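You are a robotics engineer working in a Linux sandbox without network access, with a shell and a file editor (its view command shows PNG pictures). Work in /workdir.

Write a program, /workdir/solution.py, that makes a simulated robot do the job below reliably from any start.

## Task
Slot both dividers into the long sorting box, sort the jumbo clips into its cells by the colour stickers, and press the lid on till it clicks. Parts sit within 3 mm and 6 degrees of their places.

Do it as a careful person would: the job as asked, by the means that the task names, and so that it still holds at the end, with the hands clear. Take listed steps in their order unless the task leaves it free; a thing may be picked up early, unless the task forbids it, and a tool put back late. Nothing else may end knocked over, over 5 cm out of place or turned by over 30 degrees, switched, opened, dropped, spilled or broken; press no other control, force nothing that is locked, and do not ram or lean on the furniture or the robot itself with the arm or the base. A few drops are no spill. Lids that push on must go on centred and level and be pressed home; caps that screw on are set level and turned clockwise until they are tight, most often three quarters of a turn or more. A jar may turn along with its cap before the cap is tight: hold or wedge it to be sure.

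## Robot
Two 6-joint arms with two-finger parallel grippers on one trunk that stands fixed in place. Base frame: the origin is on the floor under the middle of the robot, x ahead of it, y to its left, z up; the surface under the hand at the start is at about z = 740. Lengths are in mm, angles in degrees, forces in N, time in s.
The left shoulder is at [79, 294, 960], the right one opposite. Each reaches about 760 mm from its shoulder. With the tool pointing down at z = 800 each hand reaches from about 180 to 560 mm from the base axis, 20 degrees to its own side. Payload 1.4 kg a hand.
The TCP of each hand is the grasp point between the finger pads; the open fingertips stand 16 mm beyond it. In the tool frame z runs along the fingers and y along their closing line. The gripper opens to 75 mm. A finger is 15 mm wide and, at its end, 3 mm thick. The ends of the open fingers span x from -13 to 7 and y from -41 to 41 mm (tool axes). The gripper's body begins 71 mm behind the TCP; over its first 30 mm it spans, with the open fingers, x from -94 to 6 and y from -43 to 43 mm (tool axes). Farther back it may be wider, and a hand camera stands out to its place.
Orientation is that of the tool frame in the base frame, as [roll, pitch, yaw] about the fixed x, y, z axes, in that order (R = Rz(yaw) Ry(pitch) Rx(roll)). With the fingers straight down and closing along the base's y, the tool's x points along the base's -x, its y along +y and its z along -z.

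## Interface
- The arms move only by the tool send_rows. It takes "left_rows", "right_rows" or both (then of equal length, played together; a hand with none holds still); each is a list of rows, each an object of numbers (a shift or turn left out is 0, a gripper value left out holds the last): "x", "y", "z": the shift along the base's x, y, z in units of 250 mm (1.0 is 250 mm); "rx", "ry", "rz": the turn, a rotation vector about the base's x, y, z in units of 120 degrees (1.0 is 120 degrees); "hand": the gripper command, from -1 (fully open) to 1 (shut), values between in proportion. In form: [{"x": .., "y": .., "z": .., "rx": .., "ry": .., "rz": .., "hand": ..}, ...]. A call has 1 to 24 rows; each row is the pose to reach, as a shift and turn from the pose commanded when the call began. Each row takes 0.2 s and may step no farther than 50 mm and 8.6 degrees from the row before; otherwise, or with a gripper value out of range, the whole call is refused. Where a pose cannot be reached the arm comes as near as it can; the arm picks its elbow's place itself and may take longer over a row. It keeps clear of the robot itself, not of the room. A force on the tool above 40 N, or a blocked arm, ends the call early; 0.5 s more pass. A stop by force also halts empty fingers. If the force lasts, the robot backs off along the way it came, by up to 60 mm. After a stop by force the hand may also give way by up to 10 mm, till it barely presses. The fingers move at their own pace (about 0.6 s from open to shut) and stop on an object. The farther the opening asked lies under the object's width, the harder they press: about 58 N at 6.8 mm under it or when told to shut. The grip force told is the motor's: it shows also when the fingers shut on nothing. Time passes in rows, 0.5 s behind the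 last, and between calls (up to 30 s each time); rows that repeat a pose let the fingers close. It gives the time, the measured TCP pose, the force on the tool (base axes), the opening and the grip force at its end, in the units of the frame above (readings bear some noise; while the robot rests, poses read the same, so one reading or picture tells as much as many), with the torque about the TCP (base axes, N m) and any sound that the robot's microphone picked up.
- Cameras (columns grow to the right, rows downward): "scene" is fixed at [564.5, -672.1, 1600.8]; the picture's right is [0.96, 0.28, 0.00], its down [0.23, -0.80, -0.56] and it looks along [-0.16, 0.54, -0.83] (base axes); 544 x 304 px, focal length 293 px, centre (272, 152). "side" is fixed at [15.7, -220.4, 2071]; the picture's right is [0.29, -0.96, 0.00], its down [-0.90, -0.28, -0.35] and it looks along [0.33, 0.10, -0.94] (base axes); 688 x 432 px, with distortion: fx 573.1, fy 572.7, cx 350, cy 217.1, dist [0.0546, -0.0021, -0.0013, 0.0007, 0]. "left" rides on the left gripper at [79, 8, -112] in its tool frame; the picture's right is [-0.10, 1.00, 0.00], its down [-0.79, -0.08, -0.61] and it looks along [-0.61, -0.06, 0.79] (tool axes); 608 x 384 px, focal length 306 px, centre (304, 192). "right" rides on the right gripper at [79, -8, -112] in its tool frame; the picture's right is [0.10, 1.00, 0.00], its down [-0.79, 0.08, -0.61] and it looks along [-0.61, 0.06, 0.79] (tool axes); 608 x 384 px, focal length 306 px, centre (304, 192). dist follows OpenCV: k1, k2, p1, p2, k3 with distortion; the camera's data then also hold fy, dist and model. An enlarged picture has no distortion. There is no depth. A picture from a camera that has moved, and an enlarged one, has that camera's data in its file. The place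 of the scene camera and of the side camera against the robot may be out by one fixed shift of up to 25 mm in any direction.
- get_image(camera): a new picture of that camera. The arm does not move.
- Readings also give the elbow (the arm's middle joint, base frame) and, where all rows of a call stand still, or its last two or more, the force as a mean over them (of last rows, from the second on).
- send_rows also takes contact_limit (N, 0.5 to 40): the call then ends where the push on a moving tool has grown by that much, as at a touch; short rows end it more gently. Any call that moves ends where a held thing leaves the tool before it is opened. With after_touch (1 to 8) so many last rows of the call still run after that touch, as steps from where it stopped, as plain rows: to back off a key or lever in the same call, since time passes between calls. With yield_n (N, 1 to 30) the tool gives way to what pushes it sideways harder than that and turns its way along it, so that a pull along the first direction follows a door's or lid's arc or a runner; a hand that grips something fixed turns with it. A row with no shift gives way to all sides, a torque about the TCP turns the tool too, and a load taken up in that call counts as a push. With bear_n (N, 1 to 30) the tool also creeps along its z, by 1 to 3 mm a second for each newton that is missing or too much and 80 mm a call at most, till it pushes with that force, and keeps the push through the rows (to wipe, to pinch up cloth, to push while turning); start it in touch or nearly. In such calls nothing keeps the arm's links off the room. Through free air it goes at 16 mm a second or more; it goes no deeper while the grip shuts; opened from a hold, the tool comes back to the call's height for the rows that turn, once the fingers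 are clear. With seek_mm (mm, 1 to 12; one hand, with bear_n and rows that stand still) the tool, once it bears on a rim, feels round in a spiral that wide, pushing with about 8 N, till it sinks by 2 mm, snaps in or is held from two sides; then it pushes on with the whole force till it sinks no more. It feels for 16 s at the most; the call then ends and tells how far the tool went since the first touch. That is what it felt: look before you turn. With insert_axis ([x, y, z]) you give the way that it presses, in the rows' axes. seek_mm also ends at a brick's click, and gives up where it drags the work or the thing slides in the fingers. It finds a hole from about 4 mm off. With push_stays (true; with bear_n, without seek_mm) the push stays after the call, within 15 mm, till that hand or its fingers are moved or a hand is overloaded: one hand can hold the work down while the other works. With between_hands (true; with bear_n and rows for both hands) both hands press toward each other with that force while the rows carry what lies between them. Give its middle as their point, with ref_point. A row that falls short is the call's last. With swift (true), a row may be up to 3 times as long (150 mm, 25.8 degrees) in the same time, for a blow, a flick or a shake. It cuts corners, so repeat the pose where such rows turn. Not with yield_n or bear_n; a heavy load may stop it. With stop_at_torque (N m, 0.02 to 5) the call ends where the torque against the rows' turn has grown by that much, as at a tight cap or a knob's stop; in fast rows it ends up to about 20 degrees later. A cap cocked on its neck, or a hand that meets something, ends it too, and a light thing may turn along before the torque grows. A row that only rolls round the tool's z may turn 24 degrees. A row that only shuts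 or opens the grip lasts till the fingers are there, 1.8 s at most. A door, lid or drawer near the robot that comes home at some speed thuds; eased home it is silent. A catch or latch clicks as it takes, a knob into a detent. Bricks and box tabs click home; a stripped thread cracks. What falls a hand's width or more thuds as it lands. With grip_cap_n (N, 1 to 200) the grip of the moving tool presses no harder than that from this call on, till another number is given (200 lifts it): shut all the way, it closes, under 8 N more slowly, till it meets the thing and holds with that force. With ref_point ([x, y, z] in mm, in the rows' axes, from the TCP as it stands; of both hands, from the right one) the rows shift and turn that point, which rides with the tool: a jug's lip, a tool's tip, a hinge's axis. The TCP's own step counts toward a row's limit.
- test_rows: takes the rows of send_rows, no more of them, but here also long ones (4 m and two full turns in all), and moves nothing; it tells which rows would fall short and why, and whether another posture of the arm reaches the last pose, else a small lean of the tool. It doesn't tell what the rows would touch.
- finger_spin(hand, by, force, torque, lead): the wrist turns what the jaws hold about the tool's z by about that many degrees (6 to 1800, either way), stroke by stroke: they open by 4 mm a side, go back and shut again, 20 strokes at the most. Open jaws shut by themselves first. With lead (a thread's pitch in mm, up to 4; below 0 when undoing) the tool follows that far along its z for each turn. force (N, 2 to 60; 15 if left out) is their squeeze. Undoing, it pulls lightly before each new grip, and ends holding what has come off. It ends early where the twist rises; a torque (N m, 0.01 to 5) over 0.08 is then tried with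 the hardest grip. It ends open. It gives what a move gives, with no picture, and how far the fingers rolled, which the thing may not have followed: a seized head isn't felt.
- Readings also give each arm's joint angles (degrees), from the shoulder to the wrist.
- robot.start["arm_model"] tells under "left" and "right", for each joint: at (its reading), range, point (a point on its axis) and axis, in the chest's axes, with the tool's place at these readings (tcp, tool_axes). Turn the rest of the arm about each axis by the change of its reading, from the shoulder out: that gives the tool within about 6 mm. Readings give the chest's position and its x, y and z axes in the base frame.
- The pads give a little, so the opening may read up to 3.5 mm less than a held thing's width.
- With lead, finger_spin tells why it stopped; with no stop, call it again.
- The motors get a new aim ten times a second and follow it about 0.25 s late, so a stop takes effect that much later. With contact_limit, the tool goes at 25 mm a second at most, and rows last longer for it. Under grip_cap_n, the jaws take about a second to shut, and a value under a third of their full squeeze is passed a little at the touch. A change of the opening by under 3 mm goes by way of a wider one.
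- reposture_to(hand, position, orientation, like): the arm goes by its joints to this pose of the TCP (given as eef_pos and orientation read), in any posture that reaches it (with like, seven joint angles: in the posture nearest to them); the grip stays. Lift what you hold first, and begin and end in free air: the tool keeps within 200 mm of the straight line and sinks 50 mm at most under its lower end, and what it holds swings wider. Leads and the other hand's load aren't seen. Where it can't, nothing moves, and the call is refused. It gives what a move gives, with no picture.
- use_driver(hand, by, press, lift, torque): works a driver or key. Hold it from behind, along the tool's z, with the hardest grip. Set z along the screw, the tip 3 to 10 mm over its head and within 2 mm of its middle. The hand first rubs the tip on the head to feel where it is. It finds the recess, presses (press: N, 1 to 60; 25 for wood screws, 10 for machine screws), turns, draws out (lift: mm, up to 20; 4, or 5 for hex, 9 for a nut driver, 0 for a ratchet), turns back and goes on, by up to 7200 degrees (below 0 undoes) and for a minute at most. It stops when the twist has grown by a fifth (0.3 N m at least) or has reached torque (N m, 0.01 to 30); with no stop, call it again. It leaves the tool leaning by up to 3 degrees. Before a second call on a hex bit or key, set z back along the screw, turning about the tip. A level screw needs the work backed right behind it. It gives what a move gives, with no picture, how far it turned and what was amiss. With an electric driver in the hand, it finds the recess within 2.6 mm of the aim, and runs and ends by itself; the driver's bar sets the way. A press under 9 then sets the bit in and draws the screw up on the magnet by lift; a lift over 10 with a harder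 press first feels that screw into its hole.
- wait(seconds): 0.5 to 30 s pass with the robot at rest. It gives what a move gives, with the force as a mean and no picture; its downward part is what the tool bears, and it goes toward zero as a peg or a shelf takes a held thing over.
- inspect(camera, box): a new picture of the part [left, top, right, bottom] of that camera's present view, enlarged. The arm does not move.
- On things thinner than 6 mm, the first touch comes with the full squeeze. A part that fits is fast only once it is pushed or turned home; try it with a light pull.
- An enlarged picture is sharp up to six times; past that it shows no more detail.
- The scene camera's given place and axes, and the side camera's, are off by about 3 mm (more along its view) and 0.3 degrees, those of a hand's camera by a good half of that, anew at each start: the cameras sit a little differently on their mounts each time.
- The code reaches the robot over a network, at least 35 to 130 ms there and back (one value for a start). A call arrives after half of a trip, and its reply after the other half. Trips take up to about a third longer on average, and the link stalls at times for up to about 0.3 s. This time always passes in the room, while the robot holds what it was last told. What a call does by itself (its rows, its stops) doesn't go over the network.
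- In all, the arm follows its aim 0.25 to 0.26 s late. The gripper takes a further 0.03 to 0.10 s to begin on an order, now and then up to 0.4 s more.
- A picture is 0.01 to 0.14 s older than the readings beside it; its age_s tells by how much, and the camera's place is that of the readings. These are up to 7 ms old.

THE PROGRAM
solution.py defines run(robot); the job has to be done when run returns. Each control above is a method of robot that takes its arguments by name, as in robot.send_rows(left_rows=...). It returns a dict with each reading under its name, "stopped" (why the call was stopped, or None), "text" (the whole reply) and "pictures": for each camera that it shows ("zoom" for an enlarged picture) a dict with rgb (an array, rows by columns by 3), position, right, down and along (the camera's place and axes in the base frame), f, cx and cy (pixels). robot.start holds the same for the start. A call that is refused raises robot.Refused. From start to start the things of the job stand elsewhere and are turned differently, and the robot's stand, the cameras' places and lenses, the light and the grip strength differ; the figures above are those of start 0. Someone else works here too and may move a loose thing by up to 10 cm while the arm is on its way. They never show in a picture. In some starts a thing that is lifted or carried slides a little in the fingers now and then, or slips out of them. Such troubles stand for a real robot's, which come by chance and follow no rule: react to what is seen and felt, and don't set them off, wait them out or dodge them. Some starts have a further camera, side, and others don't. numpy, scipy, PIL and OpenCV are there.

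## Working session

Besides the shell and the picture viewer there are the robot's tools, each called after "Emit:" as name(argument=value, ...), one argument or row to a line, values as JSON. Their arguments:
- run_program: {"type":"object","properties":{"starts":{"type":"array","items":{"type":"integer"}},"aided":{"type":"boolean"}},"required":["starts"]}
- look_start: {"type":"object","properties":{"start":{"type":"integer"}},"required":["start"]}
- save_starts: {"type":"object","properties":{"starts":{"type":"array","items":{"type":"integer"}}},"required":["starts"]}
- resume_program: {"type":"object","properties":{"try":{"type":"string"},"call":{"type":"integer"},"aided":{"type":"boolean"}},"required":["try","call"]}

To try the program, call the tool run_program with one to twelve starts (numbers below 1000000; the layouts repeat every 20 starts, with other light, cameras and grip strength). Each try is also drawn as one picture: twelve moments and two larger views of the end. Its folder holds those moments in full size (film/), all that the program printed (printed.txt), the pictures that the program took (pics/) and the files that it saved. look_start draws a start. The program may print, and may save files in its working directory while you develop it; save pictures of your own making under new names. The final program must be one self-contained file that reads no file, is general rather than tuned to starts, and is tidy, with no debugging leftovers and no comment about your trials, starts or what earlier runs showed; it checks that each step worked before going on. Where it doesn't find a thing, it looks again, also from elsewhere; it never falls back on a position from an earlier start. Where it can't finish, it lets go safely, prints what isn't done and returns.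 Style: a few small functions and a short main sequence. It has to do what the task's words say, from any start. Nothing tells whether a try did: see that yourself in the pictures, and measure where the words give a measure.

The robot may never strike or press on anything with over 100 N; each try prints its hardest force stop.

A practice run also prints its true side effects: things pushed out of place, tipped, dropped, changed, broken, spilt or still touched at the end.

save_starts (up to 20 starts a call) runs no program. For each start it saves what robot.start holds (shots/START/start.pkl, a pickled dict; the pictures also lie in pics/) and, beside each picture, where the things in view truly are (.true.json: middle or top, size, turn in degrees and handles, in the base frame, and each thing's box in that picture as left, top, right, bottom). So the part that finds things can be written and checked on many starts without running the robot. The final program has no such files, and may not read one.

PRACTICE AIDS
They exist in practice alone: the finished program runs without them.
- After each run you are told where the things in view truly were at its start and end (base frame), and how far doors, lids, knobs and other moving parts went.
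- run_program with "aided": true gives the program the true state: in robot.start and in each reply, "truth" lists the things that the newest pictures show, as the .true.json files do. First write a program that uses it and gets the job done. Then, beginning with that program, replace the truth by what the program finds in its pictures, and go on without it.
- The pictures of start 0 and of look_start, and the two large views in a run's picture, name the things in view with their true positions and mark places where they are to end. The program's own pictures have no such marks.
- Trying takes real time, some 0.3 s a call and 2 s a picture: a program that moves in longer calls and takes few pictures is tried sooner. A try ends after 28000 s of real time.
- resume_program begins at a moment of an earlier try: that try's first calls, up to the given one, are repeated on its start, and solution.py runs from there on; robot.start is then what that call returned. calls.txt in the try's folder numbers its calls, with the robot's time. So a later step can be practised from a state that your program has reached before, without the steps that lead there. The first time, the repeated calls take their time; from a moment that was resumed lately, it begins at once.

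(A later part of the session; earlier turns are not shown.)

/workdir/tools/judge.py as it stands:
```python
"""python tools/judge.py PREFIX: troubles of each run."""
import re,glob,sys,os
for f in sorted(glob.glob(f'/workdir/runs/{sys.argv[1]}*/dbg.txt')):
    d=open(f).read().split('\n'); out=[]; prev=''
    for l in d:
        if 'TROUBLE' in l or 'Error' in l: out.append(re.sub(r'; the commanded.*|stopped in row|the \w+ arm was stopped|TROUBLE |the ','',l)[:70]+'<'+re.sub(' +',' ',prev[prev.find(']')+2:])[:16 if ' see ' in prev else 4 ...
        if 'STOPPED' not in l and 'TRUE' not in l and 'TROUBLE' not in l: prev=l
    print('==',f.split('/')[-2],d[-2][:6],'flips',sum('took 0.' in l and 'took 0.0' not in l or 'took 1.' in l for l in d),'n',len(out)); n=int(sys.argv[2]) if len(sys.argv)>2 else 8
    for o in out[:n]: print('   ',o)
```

Emit:
run_program(
  starts=[260,262,263,266,269,271,274,275,276,278,291,296],
  aided=true,
)

```text
start 260: the program ran to its end; ended at 851 s after 603 calls; force stops 0; side effects: none; picture: runs/042_start260/film.png
truly, at the start (base frame, mm): long sorting box middle [424.0, -113.0, 750.0], turned 176.0 degrees; box divider middle [467.0, -250.0, 755.0], turned -67.0 degrees; box divider middle [487.0, -296.0, 755.0], turned -67.0 degrees; jumbo clip middle [422.0, 181.0, 751.0], turned -111.0 degrees; jumbo clip middle [400.0, 100.0, 751.0], turned 59.0 degrees; jumbo clip middle [467.0, 166.0, 751.0], turned -103.0 degrees; jumbo clip middle [443.0, 85.0, 751.0], turned 90.0 degrees; jumbo clip middle [506.0, 151.0, 751.0], turned -95.0 degrees; jumbo clip middle [483.0, 72.0, 751.0], turned 60.0 degrees; jumbo clip middle [549.0, 137.0, 751.0], turned 75.0 degrees; jumbo clip middle [529.0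, 59.0, 751.0], turned -116.0 degrees; jumbo clip middle [595.0, 124.0, 751.0], turned -116.0 degrees; jumbo clip middle [569.0, 43.0, 751.0], turned -116.0 degrees; long box lid middle [480.0, -456.0, 744.0], turned -126.0 degrees; slotted block middle [477.0, -273.0, 747.0], turned -67.0 degrees; ribbed sorting mat middle [496.0, 112.0, 745.0], turned -107.0 degrees
truly, at the end (base frame, mm): long sorting box middle [425.0, -114.0, 750.0], turned 173.0 degrees; box divider middle [395.0, -111.0, 751.0], turned -7.0 degrees; box divider middle [454.0, -118.0, 751.0], turned -6.0 degrees; jumbo clip middle [369.0, -96.0, 744.0], turned 174.0 degrees; jumbo clip middle [485.0, -110.0, 743.0], turned -6.0 degrees; jumbo clip middle [420.0, -130.0, 744.0], turned -6.0 degrees; jumbo clip middle [423.0, -102.0, 743.0], turned 1.0 degrees; jumbo clip middle [366.0, -125.0, 744.0], turned -11.0 degrees; jumbo clip middle [367.0, -97.0, 743.0], turned -14.0 degrees; jumbo clip middle [426.0, -103.0, 744.0], turned -19.0 degrees; jumbo clip middle [423.0, -130.0, 743.0], turned 174.0 degrees; jumbo clip middle [485.0, -111.0, 744.0], turned -5.0 degrees; jumbo clip middle [362.0, -122.0, 743.0], turned -178.0 degrees; long box lid middle [424.0, -115.0, 759.0], turned 173.0 degrees; slotted block middle [476.0, -271.0, 747.0], turned -67.0 degrees
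The dividers are in, the clips are sorted and the lid has clicked on.

start 262: the program ran to its end; ended at 731 s after 569 calls; force stops 0; side effects: none; picture: runs/042_start262/film.png
truly, at the start (base frame, mm): long sorting box middle [273.0, -147.0, 750.0], turned 52.0 degrees; box divider middle [315.0, -279.0, 755.0], turned -85.0 degrees; box divider middle [319.0, -329.0, 755.0], turned -85.0 degrees; jumbo clip middle [251.0, 118.0, 751.0], turned -88.0 degrees; jumbo clip middle [249.0, 34.0, 751.0], turned 105.0 degrees; jumbo clip middle [293.0, 114.0, 751.0], turned -80.0 degrees; jumbo clip middle [291.0, 31.0, 751.0], turned 75.0 degrees; jumbo clip middle [339.0, 111.0, 751.0], turned 89.0 degrees; jumbo clip middle [339.0, 31.0, 751.0], turned -101.0 degrees; jumbo clip middle [386.0, 110.0, 751.0], turned -101.0 degrees; jumbo clip middle [381.0, 26.0, 751.0], turned -101.0 degrees; long box lid middle [273.0, -483.0, 744.0], turned 86.0 degrees; ribbed sorting mat middle [294.0, 73.0, 745.0], turned -92.0 degrees; slotted block middle [317.0, -304.0, 747.0], turned -85.0 degrees; sorting chart middle [573.0, -120.0, 873.0], turned -89.0 degrees
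truly, at the end (base frame, mm): long sorting box middle [274.0, -144.0, 750.0], turned 53.0 degrees; box divider middle [292.0, -120.0, 751.0], turned -127.0 degrees; box divider middle [256.0, -168.0, 751.0], turned 53.0 degrees; jumbo clip middle [320.0, -101.0, 744.0], turned -112.0 degrees; jumbo clip middle [247.0, -199.0, 744.0], turned 54.0 degrees; jumbo clip middle [260.0, -132.0, 744.0], turned -125.0 degrees; jumbo clip middle [283.0, -151.0, 743.0], turned 52.0 degrees; jumbo clip middle [300.0, -86.0, 744.0], turned -126.0 degrees; jumbo clip middle [320.0, -104.0, 743.0], turned 54.0 degrees; jumbo clip middle [286.0, -152.0, 744.0], turned 53.0 degrees; jumbo clip middle [269.0, -137.0, 743.0], turned -124.0 degrees; jumbo clip middle [246.0, -198.0, 743.0], turned -126.0 degrees; jumbo clip middle [301.0, -88.0, 743.0], turned -127.0 degrees; long box lid middle [274.0, -144.0, 758.0], turned -127.0 degrees; slotted block middle [317.0, -304.0, 747.0], turned -85.0 degrees; inner lead USB-A plug middle [570.0, -682.0, 754.0], turned 90.0 degrees
The dividers are in, the clips are sorted and the lid has clicked on.

start 263: the program ran to its end; ended at 1084 s after 877 calls; force stops 0; side effects: none; picture: runs/042_start263/film.png
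truly, at the start (base frame, mm): long sorting box middle [284.0, -70.0, 750.0], turned 33.0 degrees; box divider middle [254.0, -196.0, 755.0], turned -89.0 degrees; box divider middle [255.0, -246.0, 755.0], turned -89.0 degrees; jumbo clip middle [202.0, 201.0, 751.0], turned -94.0 degrees; jumbo clip middle [204.0, 117.0, 751.0], turned 76.0 degrees; jumbo clip middle [248.0, 199.0, 751.0], turned -86.0 degrees; jumbo clip middle [249.0, 115.0, 751.0], turned 107.0 degrees; jumbo clip middle [291.0, 197.0, 751.0], turned -78.0 degrees; jumbo clip middle [291.0, 114.0, 751.0], turned 77.0 degrees; jumbo clip middle [336.0, 196.0, 751.0], turned 92.0 degrees; jumbo clip middle [339.0, 115.0, 751.0], turned -99.0 degrees; jumbo clip middle [384.0, 197.0, 751.0], turned -99.0 degrees; jumbo clip middle [382.0, 112.0, 751.0], turned -99.0 degrees; long box lid middle [373.0, -367.0, 744.0], turned -108.0 degrees; ribbed sorting mat middle [293.0, 156.0, 745.0], turned -90.0 degrees; slotted block middle [254.0, -220.0, 747.0], turned -89.0 degrees
truly, at the end (base frame, mm): long sorting box middle [285.0, -71.0, 750.0], turned 35.0 degrees; box divider middle [309.0, -54.0, 751.0], turned 35.0 degrees; box divider middle [260.0, -88.0, 751.0], turned 35.0 degrees; jumbo clip middle [339.0, -47.0, 744.0], turned -142.0 degrees; jumbo clip middle [242.0, -119.0, 744.0], turned 25.0 degrees; jumbo clip middle [273.0, -58.0, 744.0], turned 36.0 degrees; jumbo clip middle [292.0, -83.0, 743.0], turned 35.0 degrees; jumbo clip middle [324.0, -29.0, 744.0], turned 37.0 degrees; jumbo clip middle [341.0, -46.0, 743.0], turned 36.0 degrees; jumbo clip middle [291.0, -75.0, 744.0], turned 34.0 degrees; jumbo clip middle [277.0, -60.0, 743.0], turned -131.0 degrees; jumbo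 clip middle [243.0, -118.0, 743.0], turned 43.0 degrees; jumbo clip middle [326.0, -29.0, 743.0], turned 35.0 degrees; long box lid middle [285.0, -71.0, 758.0], turned -145.0 degrees; slotted block middle [254.0, -220.0, 747.0], turned -89.0 degrees; ribbed sorting mat middle [334.0, 157.0, 745.0], turned -91.0 degrees
The dividers are in, the clips are sorted and the lid has clicked on.

start 266: the program ran to its end; ended at 879 s after 655 calls; force stops 0; side effects: none; picture: runs/042_start266/film.png
truly, at the start (base frame, mm): long sorting box middle [516.0, -179.0, 750.0], turned -137.0 degrees; box divider middle [437.0, -327.0, 755.0], turned -113.0 degrees; box divider middle [418.0, -373.0, 755.0], turned -113.0 degrees; jumbo clip middle [416.0, 101.0, 751.0], turned -99.0 degrees; jumbo clip middle [411.0, 17.0, 751.0], turned 71.0 degrees; jumbo clip middle [463.0, 95.0, 751.0], turned -90.0 degrees; jumbo clip middle [456.0, 11.0, 751.0], turned 102.0 degrees; jumbo clip middle [505.0, 89.0, 751.0], turned -83.0 degrees; jumbo clip middle [498.0, 7.0, 751.0], turned 72.0 degrees; jumbo clip middle [550.0, 85.0, 751.0], turned 87.0 degrees; jumbo clip middle [546.0, 4.0, 751.0], turned -104.0 degrees; jumbo clip middle [597.0, 82.0, 751.0], turned -103.0 degrees; jumbo clip middle [589.0, -3.0, 751.0], turned -104.0 degrees; long box lid middle [577.0, -385.0, 744.0], turned -83.0 degrees; ribbed sorting mat middle [503.0, 49.0, 745.0], turned -95.0 degrees; slotted block middle [428.0, -350.0, 747.0], turned -113.0 degrees
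truly, at the end (base frame, mm): long sorting box middle [511.0, -177.0, 750.0], turned -137.0 degrees; box divider middle [489.0, -197.0, 751.0], turned -137.0 degrees; box divider middle [533.0, -157.0, 751.0], turned -137.0 degrees; jumbo clip middle [462.0, -211.0, 743.0], turned -131.0 degrees; jumbo clip middle [546.0, -129.0, 743.0], turned 33.0 degrees; jumbo clip middle [524.0, -186.0, 743.0], turned -132.0 degrees; jumbo clip middle [505.0, -170.0, 743.0], turned 44.0 degrees; jumbo clip middle [476.0, -226.0, 743.0], turned -120.0 degrees; jumbo clip middle [465.0, -211.0, 744.0], turned 43.0 degrees; jumbo clip middle [499.0, -166.0, 744.0], turned 44.0 degrees; jumbo clip middle [518.0, -179.0, 744.0], turned -137.0 degrees; jumbo clip middle [546.0, -126.0, 744.0], turned 45.0 degrees; jumbo clip middle [476.0, -227.0, 744.0], turned -131.0 degrees; long box lid middle [511.0, -177.0, 758.0], turned 43.0 degrees; slotted block middle [427.0, -351.0, 747.0], turned -113.0 degrees
The dividers are in, the clips are sorted and the lid has clicked on.

start 269: the program ran to its end; ended at 599 s after 478 calls; force stops 0; side effects: none; picture: runs/042_start269/film.png
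truly, at the start (base frame, mm): long sorting box middle [403.0, -57.0, 750.0], turned 85.0 degrees; box divider middle [299.0, -201.0, 755.0], turned -85.0 degrees; box divider middle [304.0, -251.0, 755.0], turned -85.0 degrees; jumbo clip middle [260.0, 250.0, 751.0], turned -98.0 degrees; jumbo clip middle [255.0, 165.0, 751.0], turned 72.0 degrees; jumbo clip middle [306.0, 245.0, 751.0], turned -90.0 degrees; jumbo clip middle [300.0, 160.0, 751.0], turned 103.0 degrees; jumbo clip middle [348.0, 239.0, 751.0], turned -83.0 degrees; jumbo clip middle [342.0, 156.0, 751.0], turned 73.0 degrees; jumbo clip middle [393.0, 235.0, 751.0], turned 87.0 degrees; jumbo clip middle [390.0, 154.0, 751.0], turned -103.0 degrees; jumbo clip middle [441.0, 232.0, 751.0], turned -103.0 degrees; jumbo clip middle [433.0, 148.0, 751.0], turned -103.0 degrees; long box lid middle [405.0, -313.0, 744.0], turned -74.0 degrees; ribbed sorting mat middle [347.0, 198.0, 745.0], turned -95.0 degrees; slotted block middle [301.0, -225.0, 747.0], turned -85.0 degrees
truly, at the end (base frame, mm): long sorting box middle [401.0, -54.0, 750.0], turned 86.0 degrees; box divider middle [403.0, -24.0, 751.0], turned -94.0 degrees; box divider middle [398.0, -83.0, 751.0], turned 85.0 degrees; jumbo clip middle [419.0, 2.0, 744.0], turned 99.0 degrees; jumbo clip middle [410.0, -114.0, 743.0], turned 76.0 degrees; jumbo clip middle [393.0, -50.0, 744.0], turned -96.0 degrees; jumbo clip middle [415.0, -54.0, 743.0], turned 85.0 degrees; jumbo clip middle [394.0, 6.0, 744.0], turned -95.0 degrees; jumbo clip middle [416.0, 5.0, 743.0], turned 85.0 degrees; jumbo clip middle [407.0, -56.0, 744.0], turned 86.0 degrees; jumbo clip middle [391.0, -52.0, 743.0], turned -94.0 degrees; jumbo clip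 middle [408.0, -116.0, 744.0], turned 91.0 degrees; jumbo clip middle [394.0, 6.0, 743.0], turned -100.0 degrees; long box lid middle [401.0, -54.0, 758.0], turned 86.0 degrees; slotted block middle [301.0, -226.0, 747.0], turned -85.0 degrees; ribbed sorting mat middle [347.0, 198.0, 745.0], turned -95.0 degrees
The dividers are in, the clips are sorted and the lid has clicked on.

start 271: the program ran to its end; ended at 661 s after 500 calls; force stops 0; side effects: none; picture: runs/042_start271/film.png
truly, at the start (base frame, mm): long sorting box middle [449.0, -132.0, 750.0], turned 109.0 degrees; box divider middle [360.0, -302.0, 755.0], turned -84.0 degrees; box divider middle [365.0, -351.0, 755.0], turned -84.0 degrees; jumbo clip middle [373.0, 154.0, 751.0], turned -94.0 degrees; jumbo clip middle [376.0, 69.0, 751.0], turned 77.0 degrees; jumbo clip middle [420.0, 153.0, 751.0], turned -85.0 degrees; jumbo clip middle [421.0, 68.0, 751.0], turned 107.0 degrees; jumbo clip middle [462.0, 150.0, 751.0], turned -78.0 degrees; jumbo clip middle [463.0, 68.0, 751.0], turned 77.0 degrees; jumbo clip middle [508.0, 150.0, 751.0], turned 92.0 degrees; jumbo clip middle [511.0, 69.0, 751.0], turned -99.0 degrees; jumbo clip middle [555.0, 151.0, 751.0], turned -98.0 degrees; jumbo clip middle [554.0, 67.0, 751.0], turned -98.0 degrees; long box lid middle [457.0, -361.0, 744.0], turned 83.0 degrees; ribbed sorting mat middle [464.0, 110.0, 745.0], turned -90.0 degrees; slotted block middle [362.0, -326.0, 747.0], turned -84.0 degrees
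truly, at the end (base frame, mm): long sorting box middle [443.0, -134.0, 750.0], turned 110.0 degrees; box divider middle [433.0, -106.0, 751.0], turned 110.0 degrees; box divider middle [453.0, -161.0, 751.0], turned -70.0 degrees; jumbo clip middle [435.0, -74.0, 744.0], turned -72.0 degrees; jumbo clip middle [478.0, -185.0, 743.0], turned -71.0 degrees; jumbo clip middle [432.0, -135.0, 743.0], turned -84.0 degrees; jumbo clip middle [453.0, -129.0, 743.0], turned 111.0 degrees; jumbo clip middle [410.0, -79.0, 743.0], turned -71.0 degrees; jumbo clip middle [433.0, -73.0, 743.0], turned 121.0 degrees; jumbo clip middle [456.0, -128.0, 744.0], turned 106.0 degrees; jumbo clip middle [430.0, -136.0, 744.0], turned -72.0 degrees; jumbo clip middle [478.0, -187.0, 744.0], turned -73.0 degrees; jumbo clip middle [410.0, -80.0, 744.0], turned -70.0 degrees; long box lid middle [443.0, -134.0, 758.0], turned -70.0 degrees; slotted block middle [362.0, -326.0, 747.0], turned -84.0 degrees
The dividers are in, the clips are sorted and the lid has clicked on.

start 274: the program ran to its end; ended at 701 s after 514 calls; force stops 0; side effects: none; picture: runs/042_start274/film.png
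truly, at the start (base frame, mm): long sorting box middle [457.0, -159.0, 750.0], turned -86.0 degrees; box divider middle [375.0, -241.0, 755.0], turned -80.0 degrees; box divider middle [384.0, -290.0, 755.0], turned -80.0 degrees; jumbo clip middle [316.0, 121.0, 751.0], turned -73.0 degrees; jumbo clip middle [348.0, 43.0, 751.0], turned 97.0 degrees; jumbo clip middle [361.0, 136.0, 751.0], turned -65.0 degrees; jumbo clip middle [391.0, 57.0, 751.0], turned 128.0 degrees; jumbo clip middle [401.0, 149.0, 751.0], turned -57.0 degrees; jumbo clip middle [431.0, 71.0, 751.0], turned 98.0 degrees; jumbo clip middle [444.0, 164.0, 751.0], turned 113.0 degrees; jumbo clip middle [475.0, 90.0, 751.0], turned -78.0 degrees; jumbo clip middle [488.0, 182.0, 751.0], turned -78.0 degrees; jumbo clip middle [517.0, 102.0, 751.0], turned -78.0 degrees; long box lid middle [514.0, -436.0, 744.0], turned 105.0 degrees; slotted block middle [379.0, -265.0, 747.0], turned -80.0 degrees; ribbed sorting mat middle [417.0, 111.0, 745.0], turned -69.0 degrees
truly, at the end (base frame, mm): long sorting box middle [446.0, -158.0, 750.0], turned -87.0 degrees; box divider middle [448.0, -188.0, 751.0], turned -87.0 degrees; box divider middle [445.0, -129.0, 751.0], turned -87.0 degrees; jumbo clip middle [440.0, -218.0, 743.0], turned -85.0 degrees; jumbo clip middle [430.0, -101.0, 743.0], turned 97.0 degrees; jumbo clip middle [464.0, -155.0, 743.0], turned -87.0 degrees; jumbo clip middle [432.0, -158.0, 743.0], turned 93.0 degrees; jumbo clip middle [464.0, -217.0, 743.0], turned -96.0 degrees; jumbo clip middle [442.0, -217.0, 744.0], turned 93.0 degrees; jumbo clip middle [430.0, -159.0, 744.0], turned 96.0 degrees; jumbo clip middle [453.0, -154.0, 743.0], turned -87.0 degrees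; jumbo clip middle [425.0, -99.0, 744.0], turned -87.0 degrees; jumbo clip middle [463.0, -216.0, 744.0], turned -82.0 degrees; long box lid middle [446.0, -158.0, 759.0], turned -87.0 degrees; slotted block middle [379.0, -265.0, 747.0], turned -80.0 degrees; ribbed sorting mat middle [418.0, 112.0, 745.0], turned -69.0 degrees
The dividers are in, the clips are sorted and the lid has clicked on.

start 275: the program ran to its end; ended at 743 s after 581 calls; force stops 0; side effects: none; picture: runs/042_start275/film.png
truly, at the start (base frame, mm): long sorting box middle [518.0, -157.0, 750.0], turned 2.0 degrees; box divider middle [419.0, -344.0, 755.0], turned -84.0 degrees; box divider middle [424.0, -394.0, 755.0], turned -84.0 degrees; jumbo clip middle [407.0, 73.0, 751.0], turned -90.0 degrees; jumbo clip middle [414.0, -11.0, 751.0], turned 80.0 degrees; jumbo clip middle [453.0, 74.0, 751.0], turned -82.0 degrees; jumbo clip middle [460.0, -10.0, 751.0], turned 111.0 degrees; jumbo clip middle [496.0, 75.0, 751.0], turned -74.0 degrees; jumbo clip middle [502.0, -8.0, 751.0], turned 81.0 degrees; jumbo clip middle [541.0, 77.0, 751.0], turned 96.0 degrees; jumbo clip middle [550.0, -3.0, 751.0], turned -95.0 degrees; jumbo clip middle [588.0, 81.0, 751.0], turned -95.0 degrees; jumbo clip middle [593.0, -3.0, 751.0], turned -95.0 degrees; long box lid middle [543.0, -464.0, 744.0], turned -68.0 degrees; slotted block middle [421.0, -369.0, 747.0], turned -84.0 degrees; ribbed sorting mat middle [500.0, 34.0, 745.0], turned -86.0 degrees
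truly, at the end (base frame, mm): long sorting box middle [522.0, -155.0, 750.0], turned 3.0 degrees; box divider middle [551.0, -153.0, 751.0], turned 3.0 degrees; box divider middle [492.0, -157.0, 751.0], turned 3.0 degrees; jumbo clip middle [583.0, -166.0, 743.0], turned -176.0 degrees; jumbo clip middle [464.0, -172.0, 743.0], turned 14.0 degrees; jumbo clip middle [524.0, -146.0, 743.0], turned 176.0 degrees; jumbo clip middle [522.0, -169.0, 743.0], turned 3.0 degrees; jumbo clip middle [582.0, -144.0, 743.0], turned -176.0 degrees; jumbo clip middle [584.0, -165.0, 744.0], turned 4.0 degrees; jumbo clip middle [521.0, -170.0, 744.0], turned 13.0 degrees; jumbo clip middle [519.0, -143.0, 744.0], turned 173.0 degrees; jumbo clip middle [464.0, -170.0, 744.0], turned -169.0 degrees; jumbo clip middle [579.0, -135.0, 744.0], turned 179.0 degrees; long box lid middle [522.0, -155.0, 758.0], turned 3.0 degrees; slotted block middle [421.0, -367.0, 747.0], turned -84.0 degrees
The dividers are in, the clips are sorted and the lid has clicked on.

start 276: the program ran to its end; ended at 751 s after 545 calls; force stops 0; side effects: none; picture: runs/042_start276/film.png
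truly, at the start (base frame, mm): long sorting box middle [468.0, -142.0, 750.0], turned -104.0 degrees; box divider middle [491.0, -308.0, 755.0], turned -83.0 degrees; box divider middle [497.0, -358.0, 755.0], turned -83.0 degrees; jumbo clip middle [359.0, 120.0, 751.0], turned -79.0 degrees; jumbo clip middle [383.0, 39.0, 751.0], turned 92.0 degrees; jumbo clip middle [404.0, 131.0, 751.0], turned -70.0 degrees; jumbo clip middle [427.0, 49.0, 751.0], turned 122.0 degrees; jumbo clip middle [446.0, 139.0, 751.0], turned -63.0 degrees; jumbo clip middle [468.0, 60.0, 751.0], turned 92.0 degrees; jumbo clip middle [490.0, 151.0, 751.0], turned 107.0 degrees; jumbo clip middle [514.0, 74.0, 751.0], turned -84.0 degrees; jumbo clip middle [535.0, 164.0, 751.0], turned -83.0 degrees; jumbo clip middle [556.0, 82.0, 751.0], turned -83.0 degrees; long box lid middle [468.0, -456.0, 744.0], turned -2.0 degrees; ribbed sorting mat middle [458.0, 101.0, 745.0], turned -75.0 degrees; slotted block middle [494.0, -333.0, 747.0], turned -83.0 degrees
truly, at the end (base frame, mm): long sorting box middle [459.0, -139.0, 750.0], turned -107.0 degrees; box divider middle [450.0, -167.0, 751.0], turned -107.0 degrees; box divider middle [468.0, -110.0, 751.0], turned -107.0 degrees; jumbo clip middle [433.0, -193.0, 743.0], turned -100.0 degrees; jumbo clip middle [463.0, -78.0, 743.0], turned 81.0 degrees; jumbo clip middle [475.0, -141.0, 743.0], turned -98.0 degrees; jumbo clip middle [452.0, -136.0, 743.0], turned 74.0 degrees; jumbo clip middle [455.0, -200.0, 743.0], turned -92.0 degrees; jumbo clip middle [430.0, -195.0, 744.0], turned 76.0 degrees; jumbo clip middle [448.0, -140.0, 744.0], turned 81.0 degrees; jumbo clip middle [478.0, -141.0, 744.0], turned -107.0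 degrees; jumbo clip middle [459.0, -77.0, 744.0], turned -106.0 degrees; jumbo clip middle [452.0, -201.0, 744.0], turned -108.0 degrees; long box lid middle [459.0, -139.0, 758.0], turned 73.0 degrees; slotted block middle [494.0, -332.0, 747.0], turned -83.0 degrees
The dividers are in, the clips are sorted and the lid has clicked on.

start 278: the program ran to its end; ended at 660 s after 499 calls; force stops 0; side effects: none; picture: runs/042_start278/film.png
truly, at the start (base frame, mm): long sorting box middle [507.0, -144.0, 750.0], turned -70.0 degrees; box divider middle [425.0, -289.0, 755.0], turned -98.0 degrees; box divider middle [418.0, -338.0, 755.0], turned -98.0 degrees; jumbo clip middle [356.0, 137.0, 751.0], turned -98.0 degrees; jumbo clip middle [352.0, 52.0, 751.0], turned 72.0 degrees; jumbo clip middle [403.0, 132.0, 751.0], turned -90.0 degrees; jumbo clip middle [397.0, 47.0, 751.0], turned 103.0 degrees; jumbo clip middle [445.0, 126.0, 751.0], turned -83.0 degrees; jumbo clip middle [439.0, 43.0, 751.0], turned 73.0 degrees; jumbo clip middle [490.0, 122.0, 751.0], turned 87.0 degrees; jumbo clip middle [487.0, 41.0, 751.0], turned -103.0 degrees; jumbo clip middle [538.0, 119.0, 751.0], turned -103.0 degrees; long box lid middle [518.0, -396.0, 744.0], turned -83.0 degrees; ribbed sorting mat middle [444.0, 85.0, 745.0], turned -94.0 degrees; slotted block middle [422.0, -313.0, 747.0], turned -98.0 degrees; sorting chart middle [714.0, -185.0, 873.0], turned -93.0 degrees
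truly, at the end (base frame, mm): long sorting box middle [503.0, -144.0, 750.0], turned -73.0 degrees; box divider middle [512.0, -173.0, 751.0], turned 107.0 degrees; box divider middle [494.0, -116.0, 751.0], turned -73.0 degrees; jumbo clip middle [512.0, -206.0, 744.0], turned 110.0 degrees; jumbo clip middle [470.0, -92.0, 743.0], turned 105.0 degrees; jumbo clip middle [512.0, -145.0, 744.0], turned 107.0 degrees; jumbo clip middle [489.0, -148.0, 743.0], turned -77.0 degrees; jumbo clip middle [530.0, -198.0, 743.0], turned 113.0 degrees; jumbo clip middle [510.0, -204.0, 743.0], turned -63.0 degrees; jumbo clip middle [490.0, -149.0, 744.0], turned 107.0 degrees; jumbo clip middle [512.0, -145.0, 743.0], turned 112.0 degrees; jumbo clip middle [483.0, -91.0, 747.0], turned 107.0 degrees; jumbo clip middle [532.0, -198.0, 744.0], turned 107.0 degrees; long box lid middle [503.0, -144.0, 758.0], turned 107.0 degrees; slotted block middle [422.0, -313.0, 747.0], turned -98.0 degrees
The dividers are in, the clips are sorted and the lid has clicked on.

start 291: the program ran to its end; ended at 657 s after 508 calls; force stops 0; side effects: none; picture: runs/042_start291/film.png
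truly, at the start (base frame, mm): long sorting box middle [449.0, -132.0, 750.0], turned 109.0 degrees; box divider middle [360.0, -302.0, 755.0], turned -84.0 degrees; box divider middle [365.0, -351.0, 755.0], turned -84.0 degrees; jumbo clip middle [373.0, 154.0, 751.0], turned -94.0 degrees; jumbo clip middle [376.0, 69.0, 751.0], turned 77.0 degrees; jumbo clip middle [420.0, 153.0, 751.0], turned -85.0 degrees; jumbo clip middle [421.0, 68.0, 751.0], turned 107.0 degrees; jumbo clip middle [462.0, 150.0, 751.0], turned -78.0 degrees; jumbo clip middle [463.0, 68.0, 751.0], turned 77.0 degrees; jumbo clip middle [508.0, 150.0, 751.0], turned 92.0 degrees; jumbo clip middle [511.0, 69.0, 751.0], turned -99.0 degrees; jumbo clip middle [555.0, 151.0, 751.0], turned -98.0 degrees; jumbo clip middle [554.0, 67.0, 751.0], turned -98.0 degrees; long box lid middle [457.0, -361.0, 744.0], turned 83.0 degrees; ribbed sorting mat middle [464.0, 110.0, 745.0], turned -90.0 degrees; slotted block middle [362.0, -326.0, 747.0], turned -84.0 degrees
truly, at the end (base frame, mm): long sorting box middle [443.0, -133.0, 750.0], turned 109.0 degrees; box divider middle [433.0, -105.0, 751.0], turned -71.0 degrees; box divider middle [452.0, -161.0, 751.0], turned -71.0 degrees; jumbo clip middle [437.0, -72.0, 744.0], turned -72.0 degrees; jumbo clip middle [477.0, -184.0, 743.0], turned -68.0 degrees; jumbo clip middle [434.0, -137.0, 743.0], turned -68.0 degrees; jumbo clip middle [455.0, -129.0, 743.0], turned 118.0 degrees; jumbo clip middle [409.0, -80.0, 743.0], turned -80.0 degrees; jumbo clip middle [435.0, -72.0, 743.0], turned 101.0 degrees; jumbo clip middle [453.0, -126.0, 744.0], turned 108.0 degrees; jumbo clip middle [436.0, -135.0, 744.0], turned -69.0 degrees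; jumbo clip middle [469.0, -185.0, 744.0], turned -70.0 degrees; jumbo clip middle [411.0, -80.0, 744.0], turned -61.0 degrees; long box lid middle [443.0, -133.0, 759.0], turned -71.0 degrees; slotted block middle [362.0, -326.0, 747.0], turned -84.0 degrees
The dividers are in, the clips are sorted and the lid has clicked on.

start 296: the program ran to its end; ended at 686 s after 530 calls; force stops 0; side effects: none; picture: runs/042_start296/film.png
truly, at the start (base frame, mm): long sorting box middle [468.0, -142.0, 750.0], turned -104.0 degrees; box divider middle [491.0, -308.0, 755.0], turned -83.0 degrees; box divider middle [497.0, -358.0, 755.0], turned -83.0 degrees; jumbo clip middle [359.0, 120.0, 751.0], turned -79.0 degrees; jumbo clip middle [383.0, 39.0, 751.0], turned 92.0 degrees; jumbo clip middle [404.0, 131.0, 751.0], turned -70.0 degrees; jumbo clip middle [427.0, 49.0, 751.0], turned 122.0 degrees; jumbo clip middle [446.0, 139.0, 751.0], turned -63.0 degrees; jumbo clip middle [468.0, 60.0, 751.0], turned 92.0 degrees; jumbo clip middle [490.0, 151.0, 751.0], turned 107.0 degrees; jumbo clip middle [514.0, 74.0, 751.0], turned -84.0 degrees; jumbo clip middle [535.0, 164.0, 751.0], turned -83.0 degrees; jumbo clip middle [556.0, 82.0, 751.0], turned -83.0 degrees; long box lid middle [468.0, -456.0, 744.0], turned -2.0 degrees; ribbed sorting mat middle [458.0, 101.0, 745.0], turned -75.0 degrees; slotted block middle [494.0, -333.0, 747.0], turned -83.0 degrees
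truly, at the end (base frame, mm): long sorting box middle [463.0, -140.0, 750.0], turned -104.0 degrees; box divider middle [456.0, -169.0, 751.0], turned -104.0 degrees; box divider middle [470.0, -111.0, 751.0], turned -104.0 degrees; jumbo clip middle [438.0, -193.0, 743.0], turned -105.0 degrees; jumbo clip middle [470.0, -84.0, 743.0], turned 78.0 degrees; jumbo clip middle [478.0, -146.0, 743.0], turned -106.0 degrees; jumbo clip middle [456.0, -138.0, 743.0], turned 76.0 degrees; jumbo clip middle [461.0, -201.0, 743.0], turned -89.0 degrees; jumbo clip middle [437.0, -196.0, 744.0], turned 77.0 degrees; jumbo clip middle [445.0, -135.0, 743.0], turned 76.0 degrees; jumbo clip middle [470.0, -143.0, 744.0], turned -106.0 degrees; jumbo clip middle [462.0, -78.0, 744.0], turned -99.0 degrees; jumbo clip middle [459.0, -202.0, 744.0], turned -113.0 degrees; long box lid middle [463.0, -140.0, 758.0], turned 76.0 degrees; slotted block middle [494.0, -332.0, 747.0], turned -83.0 degrees
The dividers are in, the clips are sorted and the lid has clicked on.
```

```bash
cd /workdir && ls && python tools/judge.py 042 2>&1 | cut -c1-220 | head -80
```

```text
pics
runs
shots
solution.py
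src
start0
tmp
tools
== 042_start260 [599]  flips 1 n 0
== 042_start262 [565]  flips 2 n 3
    [187] drop_clip :  4 (left hand): held thing left tool<took 9.80 10.30
    [188] drop_clip left hand has no hold<took 9.80 10.30
    [189] left hand has no hold<took 9.80 10.30
== 042_start263 [873]  flips 4 n 13
    [541] set_lid lid does not go over rim<LID 0.83 [ 0. 0.63 -0.89 0. 0.14 -1.14]
    [565] set_lid lid does not go over rim<LID 0.81 [-1.11 -0.08 0.34 -1.11 -0.53 -0.56
    [577] set_lid lid does not go over rim<LID 0.82 [ 0.5 1.52 -0.92 0.49 0.79 -2.68]
    [603] set_lid lid does not go over rim<LID 0.83 [-1.34 -0.23 -0.41 -1.34 -0.69 -2.0
    [625] set_lid lid does not go over rim<LID 0.80 [-0.13 -0.22 -2.9 -0.13 -0.53 -2.51
    [649] put_on lid does not go over rim<LID 0.82 [-0.98 1.03 0.7 -0.99 0.38 -1.02]
    [693] set_lid lid does not go over rim<LID 0.85 [ 0.19 0.77 -1.78 0.19 0.51 -1.93]
    [705] set_lid lid does not go over rim<LID 0.90 [ 1.79 0.41 -1.57 1.78 0.6 -3. ]
== 042_start266 [651]  flips 2 n 2
    [502] left hand got no hold<took 0.00 32.70
    [598] set_lid lid does not go over rim<LID 0.93 [-1.32 0.46 -6.61 -1.4 0.5 -1.07]
== 042_start269 [474]  flips 1 n 0
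== 042_start271 [495]  flips 1 n 0
== 042_start274 [510]  flips 0 n 0
== 042_start275 [577]  flips 3 n 1
    [148] seat_divider divider does not sit in its slot<miss [ 0.44 -0.01 23.72]
== 042_start276 [541]  flips 3 n 0
== 042_start278 [495]  flips 1 n 0
== 042_start291 [504]  flips 0 n 0
== 042_start296 [526]  flips 3 n 0
```

```bash
cd /workdir; cat tools/final.py; cat tools/check.py
```

```text
import glob,re
s=''.join(open(f).read() for f in sorted(glob.glob('/workdir/src/*.py')))
s=re.sub(r"except Trouble as trouble:\n( +dbg\()",r"except Trouble:\n\1",s)
s=s.replace('short = lower(','lower(')
s=''.join(l for l in s.splitlines(True) if not l.lstrip().startswith('dbg('))
assert not re.search(r'\b(dbg|note|tell)\(',s)
open('/workdir/solution.py','w').write(s)
print(len(s.splitlines()),'lines; too long:',[i+1 for i,l in enumerate(s.splitlines()) if len(l)>120])
import ast,sys,builtins,symtable
src=open(sys.argv[1]).read(); top=symtable.symtable(src,'s','exec')
defined={s.get_name() for s in top.get_symbols() if s.is_assigned() or s.is_imported() or s.is_namespace()}
used=set()
def walk(t):
    for s in t.get_symbols():
        if s.is_referenced() and (s.is_global() or t is top):
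            used.add(s.get_name())
            if s.get_name() not in defined and not hasattr(builtins,s.get_name()): print('UNDEFINED',s.get_name(),'in',t.get_name())
    for c in t.get_children(): walk(c)
walk(top)
un=sorted(defined-used-{'run','tell','note'})
if un: print('unused',un)
tree=ast.parse(src)
attrs={n.attr for n in ast.walk(tree) if isinstance(n,ast.Attribute)}
for c in ast.walk(tree):
    if isinstance(c,ast.ClassDef):
        for f in c.body:
            if isinstance(f,ast.FunctionDef) and f.name not in attrs and not f.name.startswith('__'): print('unused method',f.name)
```

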